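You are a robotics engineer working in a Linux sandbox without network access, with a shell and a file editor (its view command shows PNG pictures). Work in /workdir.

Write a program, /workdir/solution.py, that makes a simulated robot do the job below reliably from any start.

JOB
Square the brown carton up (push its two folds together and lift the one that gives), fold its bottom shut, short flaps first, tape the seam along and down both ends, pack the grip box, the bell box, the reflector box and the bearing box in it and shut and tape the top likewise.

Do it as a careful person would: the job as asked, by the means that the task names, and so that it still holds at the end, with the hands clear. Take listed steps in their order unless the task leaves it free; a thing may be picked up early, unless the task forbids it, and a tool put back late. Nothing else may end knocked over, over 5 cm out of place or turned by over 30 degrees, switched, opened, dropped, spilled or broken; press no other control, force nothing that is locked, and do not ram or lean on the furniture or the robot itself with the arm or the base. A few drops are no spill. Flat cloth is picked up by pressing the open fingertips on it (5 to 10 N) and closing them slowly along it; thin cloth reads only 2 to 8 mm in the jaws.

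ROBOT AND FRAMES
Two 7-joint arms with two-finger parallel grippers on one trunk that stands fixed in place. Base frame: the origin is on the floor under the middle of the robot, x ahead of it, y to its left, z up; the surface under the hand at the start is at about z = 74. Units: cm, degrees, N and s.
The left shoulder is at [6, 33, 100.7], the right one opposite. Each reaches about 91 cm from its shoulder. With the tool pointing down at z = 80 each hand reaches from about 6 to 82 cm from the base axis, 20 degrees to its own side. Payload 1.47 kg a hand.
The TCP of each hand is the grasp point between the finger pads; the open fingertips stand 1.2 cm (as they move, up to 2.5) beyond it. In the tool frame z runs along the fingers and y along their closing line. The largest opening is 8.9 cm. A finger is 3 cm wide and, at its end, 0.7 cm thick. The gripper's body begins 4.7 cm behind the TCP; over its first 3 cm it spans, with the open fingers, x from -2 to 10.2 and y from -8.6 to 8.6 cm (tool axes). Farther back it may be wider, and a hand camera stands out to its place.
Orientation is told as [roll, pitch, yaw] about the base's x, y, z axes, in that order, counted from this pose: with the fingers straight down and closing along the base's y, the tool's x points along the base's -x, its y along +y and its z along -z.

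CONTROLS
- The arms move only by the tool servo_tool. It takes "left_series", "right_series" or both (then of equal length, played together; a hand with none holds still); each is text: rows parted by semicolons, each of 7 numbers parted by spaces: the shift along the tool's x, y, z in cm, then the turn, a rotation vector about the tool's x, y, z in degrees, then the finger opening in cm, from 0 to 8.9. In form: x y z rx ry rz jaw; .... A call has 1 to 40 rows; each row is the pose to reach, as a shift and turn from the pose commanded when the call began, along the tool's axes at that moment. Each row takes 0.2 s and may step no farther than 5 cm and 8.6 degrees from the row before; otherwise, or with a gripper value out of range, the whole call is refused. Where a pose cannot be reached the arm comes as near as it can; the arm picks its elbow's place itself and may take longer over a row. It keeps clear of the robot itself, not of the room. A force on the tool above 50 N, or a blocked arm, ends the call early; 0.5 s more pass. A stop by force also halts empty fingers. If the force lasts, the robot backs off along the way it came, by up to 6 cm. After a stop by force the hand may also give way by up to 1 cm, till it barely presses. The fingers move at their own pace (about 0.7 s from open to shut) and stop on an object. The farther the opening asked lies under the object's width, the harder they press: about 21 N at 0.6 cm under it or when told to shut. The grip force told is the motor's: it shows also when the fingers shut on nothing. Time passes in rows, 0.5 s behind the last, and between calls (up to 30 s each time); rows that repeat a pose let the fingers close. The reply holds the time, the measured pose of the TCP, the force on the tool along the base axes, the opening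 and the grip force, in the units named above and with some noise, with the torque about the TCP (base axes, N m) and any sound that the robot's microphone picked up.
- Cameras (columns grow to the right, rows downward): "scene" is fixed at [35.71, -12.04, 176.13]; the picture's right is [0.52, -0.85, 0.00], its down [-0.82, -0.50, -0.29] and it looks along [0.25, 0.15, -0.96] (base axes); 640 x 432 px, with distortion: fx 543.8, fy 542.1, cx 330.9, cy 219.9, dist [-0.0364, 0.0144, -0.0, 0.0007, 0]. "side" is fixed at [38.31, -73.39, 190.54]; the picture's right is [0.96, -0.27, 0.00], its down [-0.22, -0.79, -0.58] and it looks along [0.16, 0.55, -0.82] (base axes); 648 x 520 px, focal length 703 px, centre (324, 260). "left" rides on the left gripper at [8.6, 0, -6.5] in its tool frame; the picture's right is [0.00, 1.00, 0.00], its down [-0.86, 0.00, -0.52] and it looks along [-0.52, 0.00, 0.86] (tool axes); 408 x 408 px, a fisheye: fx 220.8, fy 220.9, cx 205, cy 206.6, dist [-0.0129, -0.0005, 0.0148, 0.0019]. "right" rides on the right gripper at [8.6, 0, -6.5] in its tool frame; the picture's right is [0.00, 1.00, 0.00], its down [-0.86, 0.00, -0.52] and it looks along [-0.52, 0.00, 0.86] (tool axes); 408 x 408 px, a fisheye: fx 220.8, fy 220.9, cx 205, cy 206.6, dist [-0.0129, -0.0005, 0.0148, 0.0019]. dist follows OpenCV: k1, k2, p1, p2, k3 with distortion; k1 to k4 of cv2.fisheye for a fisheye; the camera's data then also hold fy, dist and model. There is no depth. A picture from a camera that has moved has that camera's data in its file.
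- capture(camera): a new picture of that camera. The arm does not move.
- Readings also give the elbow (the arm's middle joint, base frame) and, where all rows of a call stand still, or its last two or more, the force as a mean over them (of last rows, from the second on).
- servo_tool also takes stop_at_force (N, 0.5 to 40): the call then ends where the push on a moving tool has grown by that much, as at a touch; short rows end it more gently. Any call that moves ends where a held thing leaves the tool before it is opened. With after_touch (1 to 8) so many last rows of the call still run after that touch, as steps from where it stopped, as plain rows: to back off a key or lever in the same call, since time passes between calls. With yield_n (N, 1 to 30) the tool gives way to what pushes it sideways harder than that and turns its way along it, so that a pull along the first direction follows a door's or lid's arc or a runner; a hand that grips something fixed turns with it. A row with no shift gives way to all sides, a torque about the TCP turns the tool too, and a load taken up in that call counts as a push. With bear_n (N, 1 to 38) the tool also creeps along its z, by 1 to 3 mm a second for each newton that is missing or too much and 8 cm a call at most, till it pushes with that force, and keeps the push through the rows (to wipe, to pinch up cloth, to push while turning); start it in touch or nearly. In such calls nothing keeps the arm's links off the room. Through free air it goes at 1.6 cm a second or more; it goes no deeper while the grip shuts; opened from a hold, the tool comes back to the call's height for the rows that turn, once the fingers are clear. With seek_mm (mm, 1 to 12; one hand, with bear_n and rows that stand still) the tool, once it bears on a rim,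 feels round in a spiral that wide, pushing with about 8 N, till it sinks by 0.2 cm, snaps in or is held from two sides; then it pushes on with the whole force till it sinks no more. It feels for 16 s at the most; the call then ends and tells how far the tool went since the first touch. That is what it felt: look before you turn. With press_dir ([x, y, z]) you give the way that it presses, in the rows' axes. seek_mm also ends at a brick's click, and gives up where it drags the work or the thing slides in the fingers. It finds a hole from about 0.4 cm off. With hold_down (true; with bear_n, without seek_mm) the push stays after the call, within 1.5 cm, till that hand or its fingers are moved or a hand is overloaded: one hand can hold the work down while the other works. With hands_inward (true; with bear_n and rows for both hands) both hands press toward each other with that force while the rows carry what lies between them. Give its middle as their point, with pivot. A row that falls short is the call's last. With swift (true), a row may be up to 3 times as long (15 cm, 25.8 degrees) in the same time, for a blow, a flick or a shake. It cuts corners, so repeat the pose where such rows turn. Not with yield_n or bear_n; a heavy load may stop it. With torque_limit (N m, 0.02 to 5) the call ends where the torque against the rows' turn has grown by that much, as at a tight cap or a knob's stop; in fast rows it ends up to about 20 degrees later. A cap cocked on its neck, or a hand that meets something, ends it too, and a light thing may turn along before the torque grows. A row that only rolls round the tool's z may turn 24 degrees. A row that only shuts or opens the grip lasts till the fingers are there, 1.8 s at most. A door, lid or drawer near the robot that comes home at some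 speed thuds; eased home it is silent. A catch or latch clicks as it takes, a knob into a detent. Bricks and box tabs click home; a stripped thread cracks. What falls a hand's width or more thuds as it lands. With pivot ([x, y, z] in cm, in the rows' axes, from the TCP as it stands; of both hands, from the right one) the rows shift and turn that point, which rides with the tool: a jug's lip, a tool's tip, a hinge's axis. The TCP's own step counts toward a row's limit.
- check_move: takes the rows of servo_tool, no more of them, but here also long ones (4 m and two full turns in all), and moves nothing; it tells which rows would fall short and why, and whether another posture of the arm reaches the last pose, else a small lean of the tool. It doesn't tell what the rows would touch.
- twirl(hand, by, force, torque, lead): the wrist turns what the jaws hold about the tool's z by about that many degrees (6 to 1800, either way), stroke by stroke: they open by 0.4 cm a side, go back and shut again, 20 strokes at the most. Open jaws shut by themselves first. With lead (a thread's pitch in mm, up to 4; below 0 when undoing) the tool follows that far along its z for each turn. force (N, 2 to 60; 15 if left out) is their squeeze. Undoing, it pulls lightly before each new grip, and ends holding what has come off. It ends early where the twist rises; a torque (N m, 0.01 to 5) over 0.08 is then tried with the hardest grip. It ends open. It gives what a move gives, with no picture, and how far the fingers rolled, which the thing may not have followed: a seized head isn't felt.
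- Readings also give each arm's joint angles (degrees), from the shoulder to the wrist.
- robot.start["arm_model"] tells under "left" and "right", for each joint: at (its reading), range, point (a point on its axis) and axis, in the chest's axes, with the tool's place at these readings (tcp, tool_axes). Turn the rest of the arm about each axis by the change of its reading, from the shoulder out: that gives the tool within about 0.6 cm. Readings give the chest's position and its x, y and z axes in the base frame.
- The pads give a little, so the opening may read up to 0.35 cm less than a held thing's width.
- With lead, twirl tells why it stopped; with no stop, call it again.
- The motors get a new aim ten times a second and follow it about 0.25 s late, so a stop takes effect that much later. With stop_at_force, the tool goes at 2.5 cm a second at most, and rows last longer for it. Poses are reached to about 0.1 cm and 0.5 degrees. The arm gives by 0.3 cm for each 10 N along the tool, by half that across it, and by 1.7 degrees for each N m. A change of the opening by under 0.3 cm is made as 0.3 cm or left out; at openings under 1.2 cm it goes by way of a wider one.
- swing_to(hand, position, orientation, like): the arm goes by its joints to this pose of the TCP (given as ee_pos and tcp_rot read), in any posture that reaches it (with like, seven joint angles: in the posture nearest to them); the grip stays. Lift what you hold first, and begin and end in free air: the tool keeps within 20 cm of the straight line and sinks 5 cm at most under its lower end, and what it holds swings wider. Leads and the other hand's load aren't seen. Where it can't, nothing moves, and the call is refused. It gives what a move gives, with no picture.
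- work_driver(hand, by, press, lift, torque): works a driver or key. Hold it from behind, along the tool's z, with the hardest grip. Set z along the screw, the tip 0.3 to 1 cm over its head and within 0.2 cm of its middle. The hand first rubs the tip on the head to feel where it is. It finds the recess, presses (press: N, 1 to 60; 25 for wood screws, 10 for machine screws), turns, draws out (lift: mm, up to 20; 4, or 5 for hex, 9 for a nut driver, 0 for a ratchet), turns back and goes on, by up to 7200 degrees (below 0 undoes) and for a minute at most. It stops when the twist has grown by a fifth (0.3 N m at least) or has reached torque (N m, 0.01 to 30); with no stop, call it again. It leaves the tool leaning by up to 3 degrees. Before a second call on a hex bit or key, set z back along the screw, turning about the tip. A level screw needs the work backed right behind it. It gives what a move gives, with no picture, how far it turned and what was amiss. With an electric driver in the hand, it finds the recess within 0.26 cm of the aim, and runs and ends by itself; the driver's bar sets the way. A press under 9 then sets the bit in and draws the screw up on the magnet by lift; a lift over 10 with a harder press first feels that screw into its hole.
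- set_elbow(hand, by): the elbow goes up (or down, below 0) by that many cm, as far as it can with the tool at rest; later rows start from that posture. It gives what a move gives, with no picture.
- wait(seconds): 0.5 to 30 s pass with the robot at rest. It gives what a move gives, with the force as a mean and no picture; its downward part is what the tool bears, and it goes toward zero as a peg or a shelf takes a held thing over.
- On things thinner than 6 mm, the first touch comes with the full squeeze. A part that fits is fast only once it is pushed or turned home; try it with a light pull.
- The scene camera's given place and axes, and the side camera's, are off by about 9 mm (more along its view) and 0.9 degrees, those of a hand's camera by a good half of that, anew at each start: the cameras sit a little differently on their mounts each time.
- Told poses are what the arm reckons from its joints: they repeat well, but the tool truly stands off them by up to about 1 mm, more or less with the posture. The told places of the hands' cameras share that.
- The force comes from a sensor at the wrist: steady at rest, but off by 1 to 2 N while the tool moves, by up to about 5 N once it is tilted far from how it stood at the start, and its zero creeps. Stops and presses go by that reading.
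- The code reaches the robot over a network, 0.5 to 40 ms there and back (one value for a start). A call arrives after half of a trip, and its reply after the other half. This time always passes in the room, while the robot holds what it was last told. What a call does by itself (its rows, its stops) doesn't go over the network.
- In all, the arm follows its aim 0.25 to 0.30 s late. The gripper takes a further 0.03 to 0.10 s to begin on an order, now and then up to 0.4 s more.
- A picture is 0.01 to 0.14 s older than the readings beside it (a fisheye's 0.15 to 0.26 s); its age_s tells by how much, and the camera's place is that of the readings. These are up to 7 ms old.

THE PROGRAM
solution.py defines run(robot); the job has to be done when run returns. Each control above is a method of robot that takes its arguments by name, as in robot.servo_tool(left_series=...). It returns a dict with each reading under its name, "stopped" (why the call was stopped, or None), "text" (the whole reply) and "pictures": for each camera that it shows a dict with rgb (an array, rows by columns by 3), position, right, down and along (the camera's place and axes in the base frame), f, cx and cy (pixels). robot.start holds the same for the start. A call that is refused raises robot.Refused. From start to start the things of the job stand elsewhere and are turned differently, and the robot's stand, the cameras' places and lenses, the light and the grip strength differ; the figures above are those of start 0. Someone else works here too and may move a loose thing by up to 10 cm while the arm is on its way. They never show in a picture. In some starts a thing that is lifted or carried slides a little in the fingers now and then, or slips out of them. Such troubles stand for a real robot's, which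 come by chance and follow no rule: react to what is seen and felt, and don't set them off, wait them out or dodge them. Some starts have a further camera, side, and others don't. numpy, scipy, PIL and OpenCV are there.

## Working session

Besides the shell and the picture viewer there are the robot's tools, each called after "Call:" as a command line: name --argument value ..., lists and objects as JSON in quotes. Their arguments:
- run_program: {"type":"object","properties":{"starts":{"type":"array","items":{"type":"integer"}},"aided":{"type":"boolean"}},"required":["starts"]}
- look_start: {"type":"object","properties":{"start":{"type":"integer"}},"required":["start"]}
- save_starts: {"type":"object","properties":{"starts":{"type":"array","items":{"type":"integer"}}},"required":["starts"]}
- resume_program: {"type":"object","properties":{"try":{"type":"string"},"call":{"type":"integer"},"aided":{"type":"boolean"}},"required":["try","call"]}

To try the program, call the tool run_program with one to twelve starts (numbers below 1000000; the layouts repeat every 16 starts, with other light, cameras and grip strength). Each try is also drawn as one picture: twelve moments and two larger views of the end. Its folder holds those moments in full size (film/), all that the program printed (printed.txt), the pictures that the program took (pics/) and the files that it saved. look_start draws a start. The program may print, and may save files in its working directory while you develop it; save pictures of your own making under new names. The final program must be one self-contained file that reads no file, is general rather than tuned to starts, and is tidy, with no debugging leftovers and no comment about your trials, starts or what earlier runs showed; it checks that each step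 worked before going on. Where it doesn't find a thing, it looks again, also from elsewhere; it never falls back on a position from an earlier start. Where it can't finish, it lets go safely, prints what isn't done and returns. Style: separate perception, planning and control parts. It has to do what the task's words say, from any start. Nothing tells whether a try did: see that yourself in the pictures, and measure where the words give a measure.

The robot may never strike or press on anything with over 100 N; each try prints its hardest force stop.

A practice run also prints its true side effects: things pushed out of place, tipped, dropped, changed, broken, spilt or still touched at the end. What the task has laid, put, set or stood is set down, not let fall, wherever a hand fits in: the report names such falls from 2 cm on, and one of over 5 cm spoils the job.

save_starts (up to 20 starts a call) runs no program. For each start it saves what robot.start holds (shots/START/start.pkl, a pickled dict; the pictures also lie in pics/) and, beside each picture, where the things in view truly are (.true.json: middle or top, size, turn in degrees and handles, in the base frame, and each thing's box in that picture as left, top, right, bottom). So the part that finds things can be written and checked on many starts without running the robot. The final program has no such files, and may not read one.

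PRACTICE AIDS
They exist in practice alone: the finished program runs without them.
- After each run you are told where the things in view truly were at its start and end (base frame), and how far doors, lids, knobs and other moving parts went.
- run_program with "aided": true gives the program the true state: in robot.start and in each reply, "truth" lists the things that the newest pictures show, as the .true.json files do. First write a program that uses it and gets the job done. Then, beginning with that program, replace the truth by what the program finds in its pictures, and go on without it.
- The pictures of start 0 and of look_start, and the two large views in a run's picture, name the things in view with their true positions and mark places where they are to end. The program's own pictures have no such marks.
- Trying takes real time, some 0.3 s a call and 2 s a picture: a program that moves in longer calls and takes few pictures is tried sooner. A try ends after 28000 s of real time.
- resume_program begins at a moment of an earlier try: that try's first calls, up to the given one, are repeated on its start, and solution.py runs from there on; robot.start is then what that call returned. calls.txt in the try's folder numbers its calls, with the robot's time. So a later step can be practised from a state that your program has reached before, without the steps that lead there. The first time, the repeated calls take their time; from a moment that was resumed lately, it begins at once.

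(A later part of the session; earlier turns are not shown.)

```bash
cd /workdir; ls; ls dev dev/src; wc -l dev/src/*
```

```text
__pycache__
dev
pics
runs
shots
solution.py
start0
dev:
camlib.py
e1.py
e10.py
e11.py
e12.py
e13.py
e14.py
e15.py
e16.py
e17.py
e2.py
e3.py
e4.py
e5.py
e6.py
e7.py
e8.py
e9.py
ex.py
kin.py
lib0.py
mk.sh
mk2.sh
mont.py
pv.py
src
tp.py

dev/src:
a_geo.py
b_model.py
c_see.py
d_kin.py
e_plan.py
f_rig.py
s1.py
s2.py
  102 dev/src/a_geo.py
  135 dev/src/b_model.py
  315 dev/src/c_see.py
   98 dev/src/d_kin.py
  496 dev/src/e_plan.py
   98 dev/src/f_rig.py
   25 dev/src/s1.py
   15 dev/src/s2.py
 1284 total
```

```bash
cd /workdir/dev/src; cat a_geo.py b_model.py
```

```text
"""Squares up a flat carton, tapes its bottom, packs four boxes in it and tapes its top.

Parts: geometry, perception, planning, control, and the job that strings them together.
Lengths are in cm, angles in degrees and forces in N; all places are in the base frame.
"""
import math
from collections import namedtuple

import cv2
import numpy as np
from scipy.optimize import least_squares
from scipy.spatial.transform import Rotation

# ======================================================================================
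# Geometry
# ======================================================================================

X, Y, Z = np.eye(3)
HANDS = ('left', 'right')
SIDE = {'left': 1, 'right': -1}
TOOL_DOWN = np.diag([-1.0, 1.0, -1.0])

Pose = namedtuple('Pose', 'p R jaw')


class Failed(Exception):
    """A step did not work."""


def vec(*values):
    return np.array(values, float)


def unit(v):
    return np.asarray(v, float) / np.linalg.norm(v)


def level(v):
    return np.asarray(v, float) * [1, 1, 0]


def cos(angle):
    return math.cos(math.radians(angle))


def sin(angle):
    return math.sin(math.radians(angle))


def heading(angle):
    return vec(cos(angle), sin(angle), 0)


def bearing(v):
    return math.degrees(math.atan2(v[1], v[0]))


def wrap(angle, period=360):
    return (angle + period / 2) % period - period / 2


def rot(axis, angle):
    return Rotation.from_rotvec(unit(axis) * math.radians(angle)).as_matrix()


def turn_between(start, end):
    """The rotation vector from one orientation to another, in the axes of the first."""
    return Rotation.from_matrix(start.T @ end).as_rotvec(degrees=True)


def turned(R, turn):
    return R @ Rotation.from_rotvec(turn, degrees=True).as_matrix()


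def axes_from(z, x):
    """Right-handed axes with this z, and x as near to the given one as it can be."""
    z = unit(z)
    x = unit(x - z * (x @ z))
    return np.column_stack([x, np.cross(z, x), z])


def shifted(pose, shift):
    return pose._replace(p=pose.p + shift)


def steps(start, end, size):
    """Even steps from start (left out) to end, none larger than size."""
    return np.linspace(start, end, max(1, math.ceil(abs(end - start) / size)) + 1)[1:]


def between(start, poses, stride, twist):
    """Poses along straight lines through the given ones; a dict of lists, in step for all hands."""
    rows = {hand: [] for hand in poses}
    for goals in zip(*poses.values()):
        ends = {hand: (rows[hand][-1] if rows[hand] else start[hand], goal) for hand, goal in zip(poses, goals)}
        count = max(math.ceil(max(1, np.linalg.norm(b.p - a.p) / stride, np.linalg.norm(turn_between(a.R, b.R)) / twist))
                    for a, b in ends.values())
        for hand, (a, b) in ends.items():
            turn = turn_between(a.R, b.R)
            rows[hand] += [Pose(a.p + k * (b.p - a.p), turned(a.R, k * turn), b.jaw)
                           for k in np.arange(1, count + 1) / count]
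    return rows


# ======================================================================================
# Geometry: the things, as sets of blocks
# ======================================================================================

TABLE = 74.0
CARD = 0.35
LONG, SHORT = 20.0, 14.0
LONG_HINGE, SHORT_HINGE = 4.85, 4.45
FLAP = 7.0
FOLD = (LONG + SHORT) / 2

Block = namedtuple('Block', 'centre axes half')
Tint = namedtuple('Tint', 'hue spread saturation')


class Spot(namedtuple('Spot', 'x y yaw')):
    """Where a thing lies on the table; its own frame has its origin on the floor under it."""

    @property
    def centre(self):
        return vec(self.x, self.y, 0)

    def point(self, local):
        return self.centre + local @ rot(Z, self.yaw).T

    def pose(self, local):
        return Pose(self.point(local.p), rot(Z, self.yaw) @ local.R, local.jaw)

    def facing(self, yaw, period=180):
        """The same spot of a symmetric thing, with the yaw that is nearest to the given one."""
        return self._replace(yaw=yaw + wrap(self.yaw - yaw, period))

    def toward(self, other, share):
        return Spot(*(np.add(self, share * np.subtract(other, self))))

    def apart(self, other):
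        """How far points 10 cm from the middle of a thing move from this spot to the other."""
        return np.linalg.norm(self.centre - other.centre) + 10 * abs(math.radians(self.yaw - other.yaw))


def block(centre, x, y, half):
    return Block(centre, np.column_stack([x, y, np.cross(x, y)]), vec(*half))


def carton_blocks(corner, upper=(0, 0, 0, 0), lower=(0, 0, 0, 0)):
    """The carton as a tube along z with its long walls along x, one corner opened to the given angle.

    upper and lower are the angles of the flaps at its two ends, going round from the short wall at +x.
    """
    slant = vec(-cos(corner), sin(corner), 0) * SHORT
    corners = [k * LONG / 2 * X + m * slant / 2 for k, m in ((1, -1), (1, 1), (-1, 1), (-1, -1))]
    blocks = []
    for i, start in enumerate(corners):
        span = corners[(i + 1) % 4] - start
        along, length = unit(span), np.linalg.norm(span)
        out = np.cross(along, Z)
        middle = start + span / 2 + out * CARD / 2
        hinge = LONG_HINGE if i % 2 else SHORT_HINGE
        blocks.append(block(middle, along, Z, (length / 2, hinge, CARD / 2)))
        for up, angle in ((Z, upper[i]), (-Z, lower[i])):
            way = up * cos(angle) - out * sin(angle)
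            blocks.append(block(middle + up * hinge + way * FLAP / 2, along, way,
                                (length / 2 - 0.25, FLAP / 2, CARD / 2)))
    return blocks


def placed(blocks, R, shift):
    return [Block(R @ b.centre + shift, R @ b.axes, b.half) for b in blocks]


def rest_height(blocks, R):
    """How high the blocks' origin is when they rest on the table, turned by R."""
    return TABLE - min(R[2] @ b.centre - np.abs(R[2] @ b.axes) @ b.half for b in blocks)


def resting(blocks, R, x, y):
    return placed(blocks, R, vec(x, y, rest_height(blocks, R)))


def rectangle(length, width, z=TABLE):
    """Points round a rectangle about the origin."""
    ks = np.linspace(-0.5, 0.5, 9)
    return np.array([(length * i, width * j, z) for i in ks for j in ks if 0.5 in (abs(i), abs(j))])


def lying_carton(x, y, yaw, corner):
    """The carton lying on a long wall, that wall's length along yaw."""
    return resting(carton_blocks(corner), rot(Z, yaw) @ rot(X, 90), x, y)


def standing_carton(x, y, yaw, corner, upper, closed_below):
    blocks = carton_blocks(corner, upper, (90,) * 4 if closed_below else (0,) * 4)
    return placed(blocks, rot(Z, yaw), vec(x, y, wall_middle(closed_below)))


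def wall_middle(closed_below):
    """The height of the walls' middle for a carton that stands on its shut bottom or on its open flaps."""
    return TABLE + LONG_HINGE + (CARD / 2 + 0.1 if closed_below else FLAP + 0.05)


def top_of(middle):
    """The height of the shut flaps over walls with this middle."""
    return middle + LONG_HINGE + 0.25


def box_blocks(box, x, y, yaw, floor):
    return [Block(vec(x, y, floor + box.size[2] / 2), rot(Z, yaw), box.size / 2)]


def gun_blocks(x, y, yaw):
    """The red parts of the tape gun as it lies on its side: the handle, about x, y, and the hub of the roll."""
    handle = [block(vec(0.6, 0, 2.9), X, Y, (6.5, 1.1, 1.2))]
    hub = [block(HUB - 0.2 * Z, heading(a), heading(a + 90), (HUB_RADIUS, HUB_RADIUS / 5, 0.2))
           for a in np.arange(8) * 22.5]
    return placed(handle + hub, rot(Z, yaw), vec(x, y, TABLE))


HUB, HUB_RADIUS, ROLL_RADIUS = vec(13.0, 2.6, 5.5), 3.7, 5.35
ROLLER, ROLLER_RADIUS = vec(23.1, -3.3, 2.9), 1.2
HANDLE_WIDTH, GUN_HEIGHT = 2.2, 5.8
GUN_DISCS = [(x, 0, 1.4) for x in range(-5, 8, 2)] + [(*HUB[:2], ROLL_RADIUS), (7.5, 3, 1.8), (20, -1.2, 2),
                                                      (*ROLLER[:2], 1.5)]

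CARTON_TINT = Tint(31, 5, (0.27, 0.6))
GUN_TINT = Tint(3, 11, (0.35, 1.0))
TAPE_TINT = Tint(30, 8, (0.62, 1.0))

Box = namedtuple('Box', 'name size tint')
BOXES = (Box('grip box', vec(10.4, 4.8, 3.0), Tint(123, 28, (0.17, 1.0))),
         Box('bell box', vec(5.4, 5.4, 4.0), Tint(214, 14, (0.25, 1.0))),
         Box('reflector box', vec(6.6, 4.4, 2.6), Tint(25, 7, (0.5, 1.0))),
         Box('bearing box', vec(4.6, 4.6, 3.0), Tint(48, 8, (0.42, 1.0))))
TRAY_FLOOR = TABLE + 0.4
```

```bash
cd /workdir/dev/src; cat c_see.py d_kin.py
```

```text
# ======================================================================================
# Perception: pictures and the fit of a shape's outline to them
# ======================================================================================

class Picture:
    """One picture of a hand's fisheye camera, its colours scaled so that the table is a neutral 1.

    mount is that camera's error of place and axes, shared by all its pictures.
    """

    def __init__(self, data, mount):
        self.mount = mount
        self.told_place = vec(*data['position'])
        self.told_axes = np.column_stack([data['right'], data['down'], data['along']])
        self.focal = vec(data['f'], data.get('fy', data['f']))
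        self.centre = vec(data['cx'], data['cy'])
        self.warp = np.r_[np.asarray(data.get('dist', (0, 0, 0, 0)))[3::-1], 1]
        rgb = cv2.GaussianBlur(np.asarray(data['rgb'], np.float32), (0, 0), 0.7)
        self.size = vec(*rgb.shape[1::-1])
        rows, columns = np.mgrid[0:rgb.shape[0]:4, 0:rgb.shape[1]:4]
        pixels = rgb[rows, columns][self.clear(np.stack([columns, rows], -1))]
        grey = vec(1, 1, 1)
        for spread in (0.3, 0.15):
            share = pixels / grey
            dull = (np.ptp(share, axis=1) < spread * share.max(1)) & (pixels.max(1) > 40) & (pixels.max(1) < 200)
            if dull.sum() > 50:
                grey = np.median(pixels[dull], 0)
        self.rgb = rgb / grey.astype(np.float32)
        self.hsv = cv2.cvtColor(self.rgb, cv2.COLOR_RGB2HSV)

    def frame(self):
        return self.told_place + self.told_axes @ self.mount[:3], turned(self.told_axes, self.mount[3:])

    def project(self, points):
        place, axes = self.frame()
        local = (points - place) @ axes
        side = np.linalg.norm(local[..., :2], axis=-1, keepdims=True) + 1e-9
        angle = np.minimum(np.arctan2(side, local[..., 2:]), 1.5)
        return self.centre + self.focal * local[..., :2] / side * angle * np.polyval(self.warp, angle ** 2)

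    def rays(self, pixels):
        """The directions in which these pixels look."""
        flat = (pixels - self.centre) / self.focal
        radius = np.linalg.norm(flat, axis=1, keepdims=True) + 1e-9
        angles = np.linspace(0, 1.5, 60)
        angle = np.interp(radius, angles * np.polyval(self.warp, angles ** 2), angles)
        return np.hstack([flat / radius * np.sin(angle), np.cos(angle)]) @ self.frame()[1].T

    def clear(self, pixels):
        """Which pixels lie in the picture and are not hidden by the hand itself."""
        across, down = np.moveaxis((pixels - self.centre) / self.focal, -1, 0)
        inside = np.all((pixels > 2) & (pixels < self.size - 3), -1) & (np.hypot(across, down) < 1.0)
        return inside & ((down < 0.08) | ((np.abs(across) < 0.22) & (down < 0.5)))

    def mask(self, tint):
        hue, saturation, value = np.moveaxis(self.hsv, -1, 0)
        return ((np.abs(wrap(hue - tint.hue)) < tint.spread) & (saturation > tint.saturation[0])
                & (saturation <= tint.saturation[1]) & (value > 0.25)).astype(np.float32)

    def strength(self, tint):
        """How much of the tint's hue each pixel holds; greys give 0."""
        hue, saturation, value = np.moveaxis(self.hsv, -1, 0)
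        return saturation * value * np.exp(-(wrap(hue - tint.hue) / (2 * tint.spread + 2)) ** 2)


def sample(image, pixels):
    """The image's values at these pixels, interpolated."""
    flat = np.float32(pixels).reshape(-1, 1, 2)
    parts = [cv2.remap(image, flat[i:i + 30000], None, cv2.INTER_LINEAR) for i in range(0, len(flat), 30000)]
    return np.concatenate(parts or [np.zeros(0)]).reshape(pixels.shape[:-1] + image.shape[2:])


def edge_marks(blocks, spacing):
    """Points along the blocks' edges, each as its block, its place in that block and the edge's direction."""
    marks = []
    for i, (_, _, half) in enumerate(blocks):
        for axis in np.flatnonzero(half > 0.5):
            count = math.ceil(2 * half[axis] / spacing)
            for signs in ((1, 1), (1, -1), (-1, 1), (-1, -1)):
                marks += [(i, half * np.insert(vec(*signs), axis, k), np.eye(3)[axis])
                          for k in (np.arange(count) + 0.5) / count * 2 - 1]
    return [np.array(part) for part in zip(*marks)]


def block_points(blocks, index, local):
    centres, axes, _ = map(np.array, zip(*blocks))
    return centres[index] + np.einsum('nij,nj->ni', axes[index], local)


def blocked(blocks, eye, points):
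    """Which lines of sight through these points meet a block."""
    centres, axes, halves = map(np.array, zip(*blocks))
    start = np.einsum('mji,mj->mi', axes, eye - centres)
    way = np.einsum('mji,nj->nmi', axes, points - eye) + 1e-12
    ends = (-halves - start) / way, (halves - start) / way
    return (np.minimum(*ends).max(2) < np.maximum(*ends).min(2)).any(1)


def outline(picture, blocks, marks):
    """The marks on the blocks' outline in a picture: their numbers, pixels and outward normals."""
    index, local, direction = marks
    points = block_points(blocks, index, local)
    along = block_points(blocks, index, local + direction) - points
    eye = picture.frame()[0]
    out = np.cross(along, points - eye)
    out /= np.linalg.norm(out, axis=1, keepdims=True) + 1e-9
    out[blocked(blocks, eye, points + 0.03 * out)] *= -1
    pixels = picture.project(points)
    keep = np.flatnonzero(picture.clear(pixels))
    for offset, solid in ((0.03, False), (0.4, False), (0.9, False), (-0.5, True)):
        keep = keep[blocked(blocks, eye, points[keep] + offset * out[keep]) == solid]
    tangents = picture.project(points[keep] + 0.1 * along[keep]) - pixels[keep]
    normals = tangents[:, ::-1] * [1, -1] / (np.linalg.norm(tangents, axis=1, keepdims=True) + 1e-9)
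    outward = picture.project(points[keep] + 0.1 * out[keep]) - pixels[keep]
    return keep, pixels[keep], normals * np.sign((normals * outward).sum(1, keepdims=True))


def colour_edges(picture, tint, pixels, normals, reach):
    """Where, along each normal, the tint gives way to something else; nan where it doesn't."""
    offsets = np.arange(-reach - 3, reach + 3.1, 0.5)
    line = pixels[:, None] + offsets[:, None] * normals[:, None]
    strength, tinted = sample(picture.strength(tint), line), sample(picture.mask(tint), line)
    drop = np.maximum(strength[:, 4:-8] - strength[:, 8:-4], 0)
    real = (np.maximum(tinted[:, :-12], tinted[:, 3:-9]) > 0.5) & (strength[:, 12:] < 0.5 * strength[:, 1:-11])
    offsets = offsets[6:-6]
    score = drop * real * picture.clear(line[:, 12:]) * np.exp(-(offsets / reach) ** 2)
    weight = drop ** 2 * (np.abs(offsets - offsets[score.argmax(1)][:, None]) < 2.1)
    return np.where(score.max(1) > 0.025, weight @ offsets / (weight.sum(1) + 1e-12), np.nan)


Fit = namedtuple('Fit', 'values share count')


def fit_outline(pictures, shape, tint, start, doubt, mounts=(), spacing=1.0):
    """Fits shape(*values) to the tint's edges in the pictures; doubt says how sure each start value is.

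    The cameras' mounts that are named are corrected along with it. The result tells which share of the
    outline lies on an edge, and how many marks that is.
    """
    size = len(start)
    prior = np.r_[start, 0.0, np.zeros(6 * len(mounts))]
    doubt = np.r_[doubt, 0.4, np.tile([0.6] * 3 + [0.6] * 3, len(mounts))]
    values = np.concatenate([prior[:size + 1], *mounts])
    marks = edge_marks(shape(*start), spacing)

    def misses(values, seen):
        for i, mount in enumerate(mounts):
            mount[:] = values[size + 1 + 6 * i:][:6]
        points = block_points(shape(*values[:size]), *marks[:2])
        return np.concatenate([((picture.project(points[keep]) - edges) * normals).sum(1) + values[size]
                               for picture, keep, edges, normals in seen])

    for reach in (14, 10, 7, 5, 4, 3, 3):
        blocks, seen, total = shape(*values[:size]), [], 0
        for picture in pictures:
            keep, pixels, normals = outline(picture, blocks, marks)
            offsets = colour_edges(picture, tint, pixels, normals, reach)
            found = np.isfinite(offsets)
            seen.append((picture, keep[found], (pixels + offsets[:, None] * normals)[found], normals[found]))
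            total += len(keep)
        slope = np.column_stack([misses(values + 0.01 * step, seen) for step in np.eye(len(values))])
        miss = misses(values, seen)
        slope = (slope - miss[:, None]) / 0.01
        change = np.zeros(len(values))
        for _ in range(4):
            weight = 0.5 / (1 + ((miss + slope @ change) / (reach / 4)) ** 2)
            change = np.linalg.solve(slope.T * weight @ slope + np.diag(doubt ** -2),
                                     (prior - values) / doubt ** 2 - slope.T * weight @ miss)
        values = values + change
        miss = misses(values, seen)
    count = int((np.abs(miss) < 1.3).sum())
    return Fit(values[:size], count / max(total, 1), count)


def likely_places(pictures, blocks, tint, around, reach, yaws):
    """The best few x, y, yaw near around for blocks given at the origin, by where the tint is seen."""
    cell = 0.5 if reach < 15 else 1.0
    index, local, _ = edge_marks(blocks, 3.0)
    points = block_points(blocks, index, local * 0.85)
    points = points[np.random.default_rng(0).permutation(len(points))[:150]]
    low, high = points.min(0) - 3, points.max(0) + 3
    rim = [vec(x, y, high[2] - 3) for x in np.linspace(low[0], high[0], 5) for y in np.linspace(low[1], high[1], 5)
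           if x in (low[0], high[0]) or y in (low[1], high[1])]
    weights = np.r_[np.full(len(points), 1 / len(points)), np.full(len(rim), -0.5 / len(rim))]
    points = np.vstack([points, rim])
    span, margin = round(reach / cell), math.ceil(np.hypot(*points.T[:2]).max() / cell) + 1
    line = np.arange(-span - margin, span + margin + 1) * cell
    ground = np.stack(np.meshgrid(around[0] + line, around[1] + line, [0.0], indexing='ij'), -1)[:, :, 0]
    masks, layers = [picture.mask(tint) for picture in pictures], {}
    for z in set(points[:, 2].round()):
        votes = []
        for picture, mask in zip(pictures, masks):
            pixels = picture.project(ground + z * Z)
            votes.append(np.where(picture.clear(pixels), sample(mask, pixels), 2))
        layers[z] = np.where(np.min(votes, 0) > 1, 0.2, np.min(votes, 0))
    scores = np.zeros((len(yaws), 2 * span + 1, 2 * span + 1))
    for score, yaw in zip(scores, yaws):
        for (x, y, z), weight in zip(points @ rot(Z, yaw).T, weights):
            i, j = margin + round(x / cell), margin + round(y / cell)
            score += weight * layers[round(z)][i:i + 2 * span + 1, j:j + 2 * span + 1]
    places, apart = [], round(3 / cell)
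    while len(places) < 4 and scores.max() > 0.25:
        k, i, j = np.unravel_index(scores.argmax(), scores.shape)
        places.append((around[0] + (i - span) * cell, around[1] + (j - span) * cell, yaws[k]))
        scores[:, max(i - apart, 0):i + apart + 1, max(j - apart, 0):j + apart + 1] = 0
    return places


def find_shape(pictures, shape, tint, near, reach, turn, extra=(), doubt=(), spacing=1.0):
    """The best fit of shape(x, y, yaw, *extra) within a reach and a turn of the spot near."""
    yaws = near.yaw + np.arange(-turn, turn + 1, 6)
    best = Fit(None, 0, 0)
    for place in likely_places(pictures, shape(0, 0, 0, *extra), tint, near, reach, yaws) + [near]:
        fit = fit_outline(pictures, shape, tint, [*place, *extra], [3, 3, 15, *doubt], spacing=spacing)
        if fit.count > 15 and fit.share > best.share:
            best = fit
        if best.share > 0.85:
            break
    return best


def hub_fit(picture, origin, axes):
    """How a held gun lies off the place where it is thought to be, by the outline of its red hub.

    Gives the shift of its origin and its pitch between the jaws, both in its own axes.
    """
    mask = cv2.morphologyEx(picture.mask(GUN_TINT).astype(np.uint8), cv2.MORPH_OPEN, np.ones((5, 5)))
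    contours = cv2.findContours(mask, cv2.RETR_EXTERNAL, cv2.CHAIN_APPROX_NONE)[0]
    blob = max(contours, key=cv2.contourArea, default=None)
    if blob is None or cv2.contourArea(blob) < 6000:
        raise Failed('the tape gun is not seen in the hand')
    pixels = blob[:, 0].astype(float)
    pixels = pixels[(pixels[:, 1] > 2) & (np.linalg.norm((pixels - picture.centre) / picture.focal, axis=1) < 1.02)]
    eye, rays = (picture.frame()[0] - origin) @ axes, picture.rays(pixels) @ axes

    def misses(values):
        R = rot(Y, values[3])
        start, ways = (eye - values[:3]) @ R - HUB, rays @ R
        return np.linalg.norm(start - ways * (start[2] / ways[:, 2:]), axis=1) - HUB_RADIUS

    return least_squares(misses, np.zeros(4), loss='soft_l1', f_scale=0.03, x_scale=[1, 1, 1, 8]).x


# ======================================================================================
# Perception: what stands on the table
# ======================================================================================

class Bench:
    """A map of the table: its front edge, and for each kind of obstacle its height and the distance to it."""

    CELL, CORNER, SIZE = 0.5, vec(20, -90), (190, 310)

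    def __init__(self, pictures, carton):
        """The flat carton, which lies at this spot in the pictures, is left out."""
        self.ground = np.dstack([np.moveaxis(np.indices(self.SIZE), 0, -1) * self.CELL + self.CORNER,
                                 np.full(self.SIZE, TABLE)])
        rgb, nearest = np.ones(self.SIZE + (3,), np.float32), np.full(self.SIZE, np.inf)
        for picture in pictures:
            pixels = picture.project(self.ground)
            distance = np.linalg.norm(self.ground - picture.frame()[0], axis=-1)
            better = picture.clear(pixels) & (distance < nearest)
            rgb[better], nearest[better] = sample(picture.rgb, pixels)[better], distance[better]
        _, saturation, value = np.moveaxis(cv2.cvtColor(rgb, cv2.COLOR_RGB2HSV), -1, 0)
        bare = np.isfinite(nearest) & (saturation < 0.2) & (value > 0.65) & (value < 1.5)
        rows = cv2.erode(bare.astype(np.uint8), np.ones((5, 1))).argmax(0) - 2
        self.edge = self.CORNER[0] + self.CELL * np.median(rows[np.abs(self.ground[0, :, 1] - carton.y) < 35])
        local = (self.ground - carton.centre) @ rot(Z, carton.yaw)
        rest = (np.isfinite(nearest) & (self.ground[..., 0] > self.edge + 1.5)
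                & np.any(np.abs(local[..., :2]) > [FOLD + 1.5, LONG_HINGE + FLAP + 1.5], -1))
        self.layers = {}
        self._lay('tray', 1.5, rest & (value < 0.55), 2)
        self._lay('board', 30, self._hulls(rest & (value > 1.5) & (saturation < 0.25)
                                           & (self.ground[..., 0] > self.edge + 28)), 1)
        self.coloured = rest & (saturation > 0.3) & (value >= 0.55)
        self.rgb = rgb  #DEV

    def _hulls(self, mask):
        filled = np.zeros(self.SIZE, np.uint8)
        for blob in cv2.findContours(mask.astype(np.uint8), cv2.RETR_EXTERNAL, cv2.CHAIN_APPROX_SIMPLE)[0]:
            if cv2.boundingRect(blob)[2] * self.CELL > 16:
                cv2.fillConvexPoly(filled, cv2.convexHull(blob), 1)
        return filled

    def _lay(self, name, height, mask, least):
        mask = cv2.morphologyEx(mask.astype(np.uint8), cv2.MORPH_OPEN, np.ones((least, least)))
        distance = cv2.distanceTransform(1 - mask, cv2.DIST_L2, cv2.DIST_MASK_PRECISE)
        self.layers[name] = height, np.minimum(distance * self.CELL, 99)

    def note(self, name, height, spot, discs):
        """Enters a known thing, as discs in its own frame."""
        mask = np.zeros(self.SIZE, bool)
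        for x, y, radius in discs:
            mask |= np.linalg.norm(self.ground - spot.point(vec(x, y, TABLE)), axis=-1) < radius
        self._lay(name, height, mask, 1)
        self.coloured &= self.layers[name][1] > 3.5
        self._lay('other things', 7, self.coloured, 5)

    def forget(self, name):
        self.layers.pop(name, None)

    def clearance(self, points, spots, ignore=()):
        """For each spot, how near the points of its frame come to an obstacle; 5 cm at the most."""
        turn = np.exp(1j * np.radians(spots[:, 2:]))
        least = np.full(len(spots), 5.0)
        for name, (height, distance) in self.layers.items():
            near = points[points[:, 2] < TABLE + height + 5]
            if len(near) and name not in ignore:
                places = ((spots[:, :2] - self.CORNER) @ [1, 1j])[:, None] + turn * (near[:, :2] @ [1, 1j])
                i, j = (np.clip(part / self.CELL + 0.5, 0, size - 1).astype(int)
                        for part, size in zip((places.real, places.imag), self.SIZE))
                above = np.maximum(near[:, 2] - TABLE - height, 0)
                least = np.minimum(least, np.hypot(distance[i, j], above).min(1))
        return least


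# ======================================================================================
# Planning: arm postures
# ======================================================================================

ARM_LENGTH, WRIST_BACK, WRIST_ASIDE = 63.8, 24.7, 7.6
CAMERA_IN_TOOL = vec(8.6, 0, -6.5)
PARKED_WRIST = {'left': vec(36, 36, 130), 'right': vec(36, -42, 130)}


class ArmModel:
    """Kinematics of one arm, used to pick a posture that lasts through a whole path."""

    REST = np.radians([0, 25, 0, 105, 0, 70, 0])

    def __init__(self, model, chest, chest_axes):
        frame = np.array(chest_axes, float).T
        self.zero = np.radians(model['at'])
        self.low, self.high = np.radians(model['range']).T
        self.points = np.array(model['point']) @ frame.T + chest
        self.shoulder = self.points[0]
        self.axes = np.array([unit(frame @ a) for a in model['axis']])
        self.tcp = frame @ model['tcp'] + chest
        u, _, v = np.linalg.svd(frame @ np.array(model['tool_axes']).T)
        self.tool = u @ v
        self.skew = np.array([np.cross(np.eye(3), a) for a in self.axes])

    def spare(self, places, pointing):
        """How much reach is left, outward or inward, with the TCP at these places and the tool pointing so."""
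        span = places - WRIST_BACK * pointing - self.shoulder
        length, along = np.linalg.norm(span, axis=-1), (span * pointing).sum(-1)
        stretch = np.hypot(np.sqrt(np.abs(length ** 2 - along ** 2)) - WRIST_ASIDE, along)
        return np.minimum(ARM_LENGTH - stretch, length - 24)

    def within_reach(self, pose):
        """The pose, drawn toward the shoulder as far as it has to be."""
        for _ in range(40):
            if self.spare(pose.p, pose.R[:, 2]) < 1:
                pose = shifted(pose, unit(level(self.shoulder + 25 * X - pose.p)))
        return pose

    def forward(self, q):
        """Tool place, tool axes, joint points and joint axes for each row of joint angles."""
        turn = np.tile(np.eye(3), (len(q), 1, 1))
        shift = np.zeros((len(q), 3))
        points, axes = [], []
        for i in range(7):
            points.append(turn @ self.points[i] + shift)
            axes.append(turn @ self.axes[i])
            d = (q[:, i] - self.zero[i])[:, None, None]
            turn = turn @ (np.eye(3) + np.sin(d) * self.skew[i] + (1 - np.cos(d)) * (self.skew[i] @ self.skew[i]))
            shift = points[-1] - turn @ self.points[i]
        return turn @ self.tcp + shift, turn @ self.tool, np.stack(points, 1), np.stack(axes, 1)

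    def solve(self, q, pose, rounds, settle):
        """Moves each row of joint angles toward the pose; gives the rows and what they miss by."""
        for step in range(rounds + 1):
            tcp, tool, points, axes = self.forward(q)
            turn = Rotation.from_matrix(pose.R @ tool.transpose(0, 2, 1)).as_rotvec()
            miss = np.hstack([(pose.p - tcp) / 30, turn])
            if step == rounds:
                return q, 30 * np.linalg.norm(miss, axis=1)
            jac = np.concatenate([np.cross(axes, tcp[:, None] - points) / 30, axes], 2).transpose(0, 2, 1)
            inverse = jac.transpose(0, 2, 1) @ np.linalg.inv(jac @ jac.transpose(0, 2, 1) + 1e-3 * np.eye(6))
            wish = np.zeros_like(q)
            if step < rounds - 4:
                wish[:, :3] = settle * (self.REST[:3] - q[:, :3]) * [0.3, 0.3, 1]
            dq = wish + (inverse @ (miss - (jac @ wish[..., None])[..., 0])[..., None])[..., 0]
            dq *= np.minimum(1, 0.35 / (np.abs(dq).max(1, keepdims=True) + 1e-9))
            q = np.clip(q + dq, self.low, self.high)

    def posture(self, poses, now):
        """The joint angles for the first pose from which all poses are followed best, and by what they are missed."""
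        seeds = np.array([self.REST + np.radians([0, 0, 0, 0, a, b, c])
                          for a in (-120, -60, 0, 60, 120) for b in (0, -100) for c in (-120, 0, 120)])
        first, worst = self.solve(seeds, poses[0], 40, 0.3)
        q, room = first, np.full(len(first), np.pi)
        for pose in poses:
            q, miss = self.solve(q, pose, 7, 0.1)
            worst = np.maximum(worst, miss)
            room = np.minimum(room, np.delete(np.minimum(q - self.low, self.high - q), 3, 1).min(1))
        cost = 50 * np.maximum(worst - 0.1, 0) + 20 * np.maximum(0.45 - room, 0)
        cost += np.abs(first - self.REST) @ [0.6, 0.6, 0.8, 0, 0.3, 0.1, 0.05]
        cost += np.abs(first - np.radians(now)) @ [0, 0, 0, 0, 0.2, 0.1, 0.1]
        self.debug = (np.degrees(first[cost.argmin()]).round(), np.degrees(q[cost.argmin()]).round(), round(worst[cost.argmin()], 2), round(np.degrees(room[cost.argmin()])), cost.min())  #DEV
        return np.degrees(first[cost.argmin()]), worst[cost.argmin()]


def parked(hand, pose):
    """The pose with the same orientation in free air above the hand's own side."""
    return pose._replace(p=PARKED_WRIST[hand] + WRIST_BACK * pose.R[:, 2])


def view_pose(eye, target, up, jaw=8.8):
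    """The pose that puts the hand's camera at eye, with the target clear of the fingers in its picture."""
    R = axes_from(target - eye, up) @ rot(Y, 13)
    return Pose(eye - R @ CAMERA_IN_TOOL, R, jaw)
```

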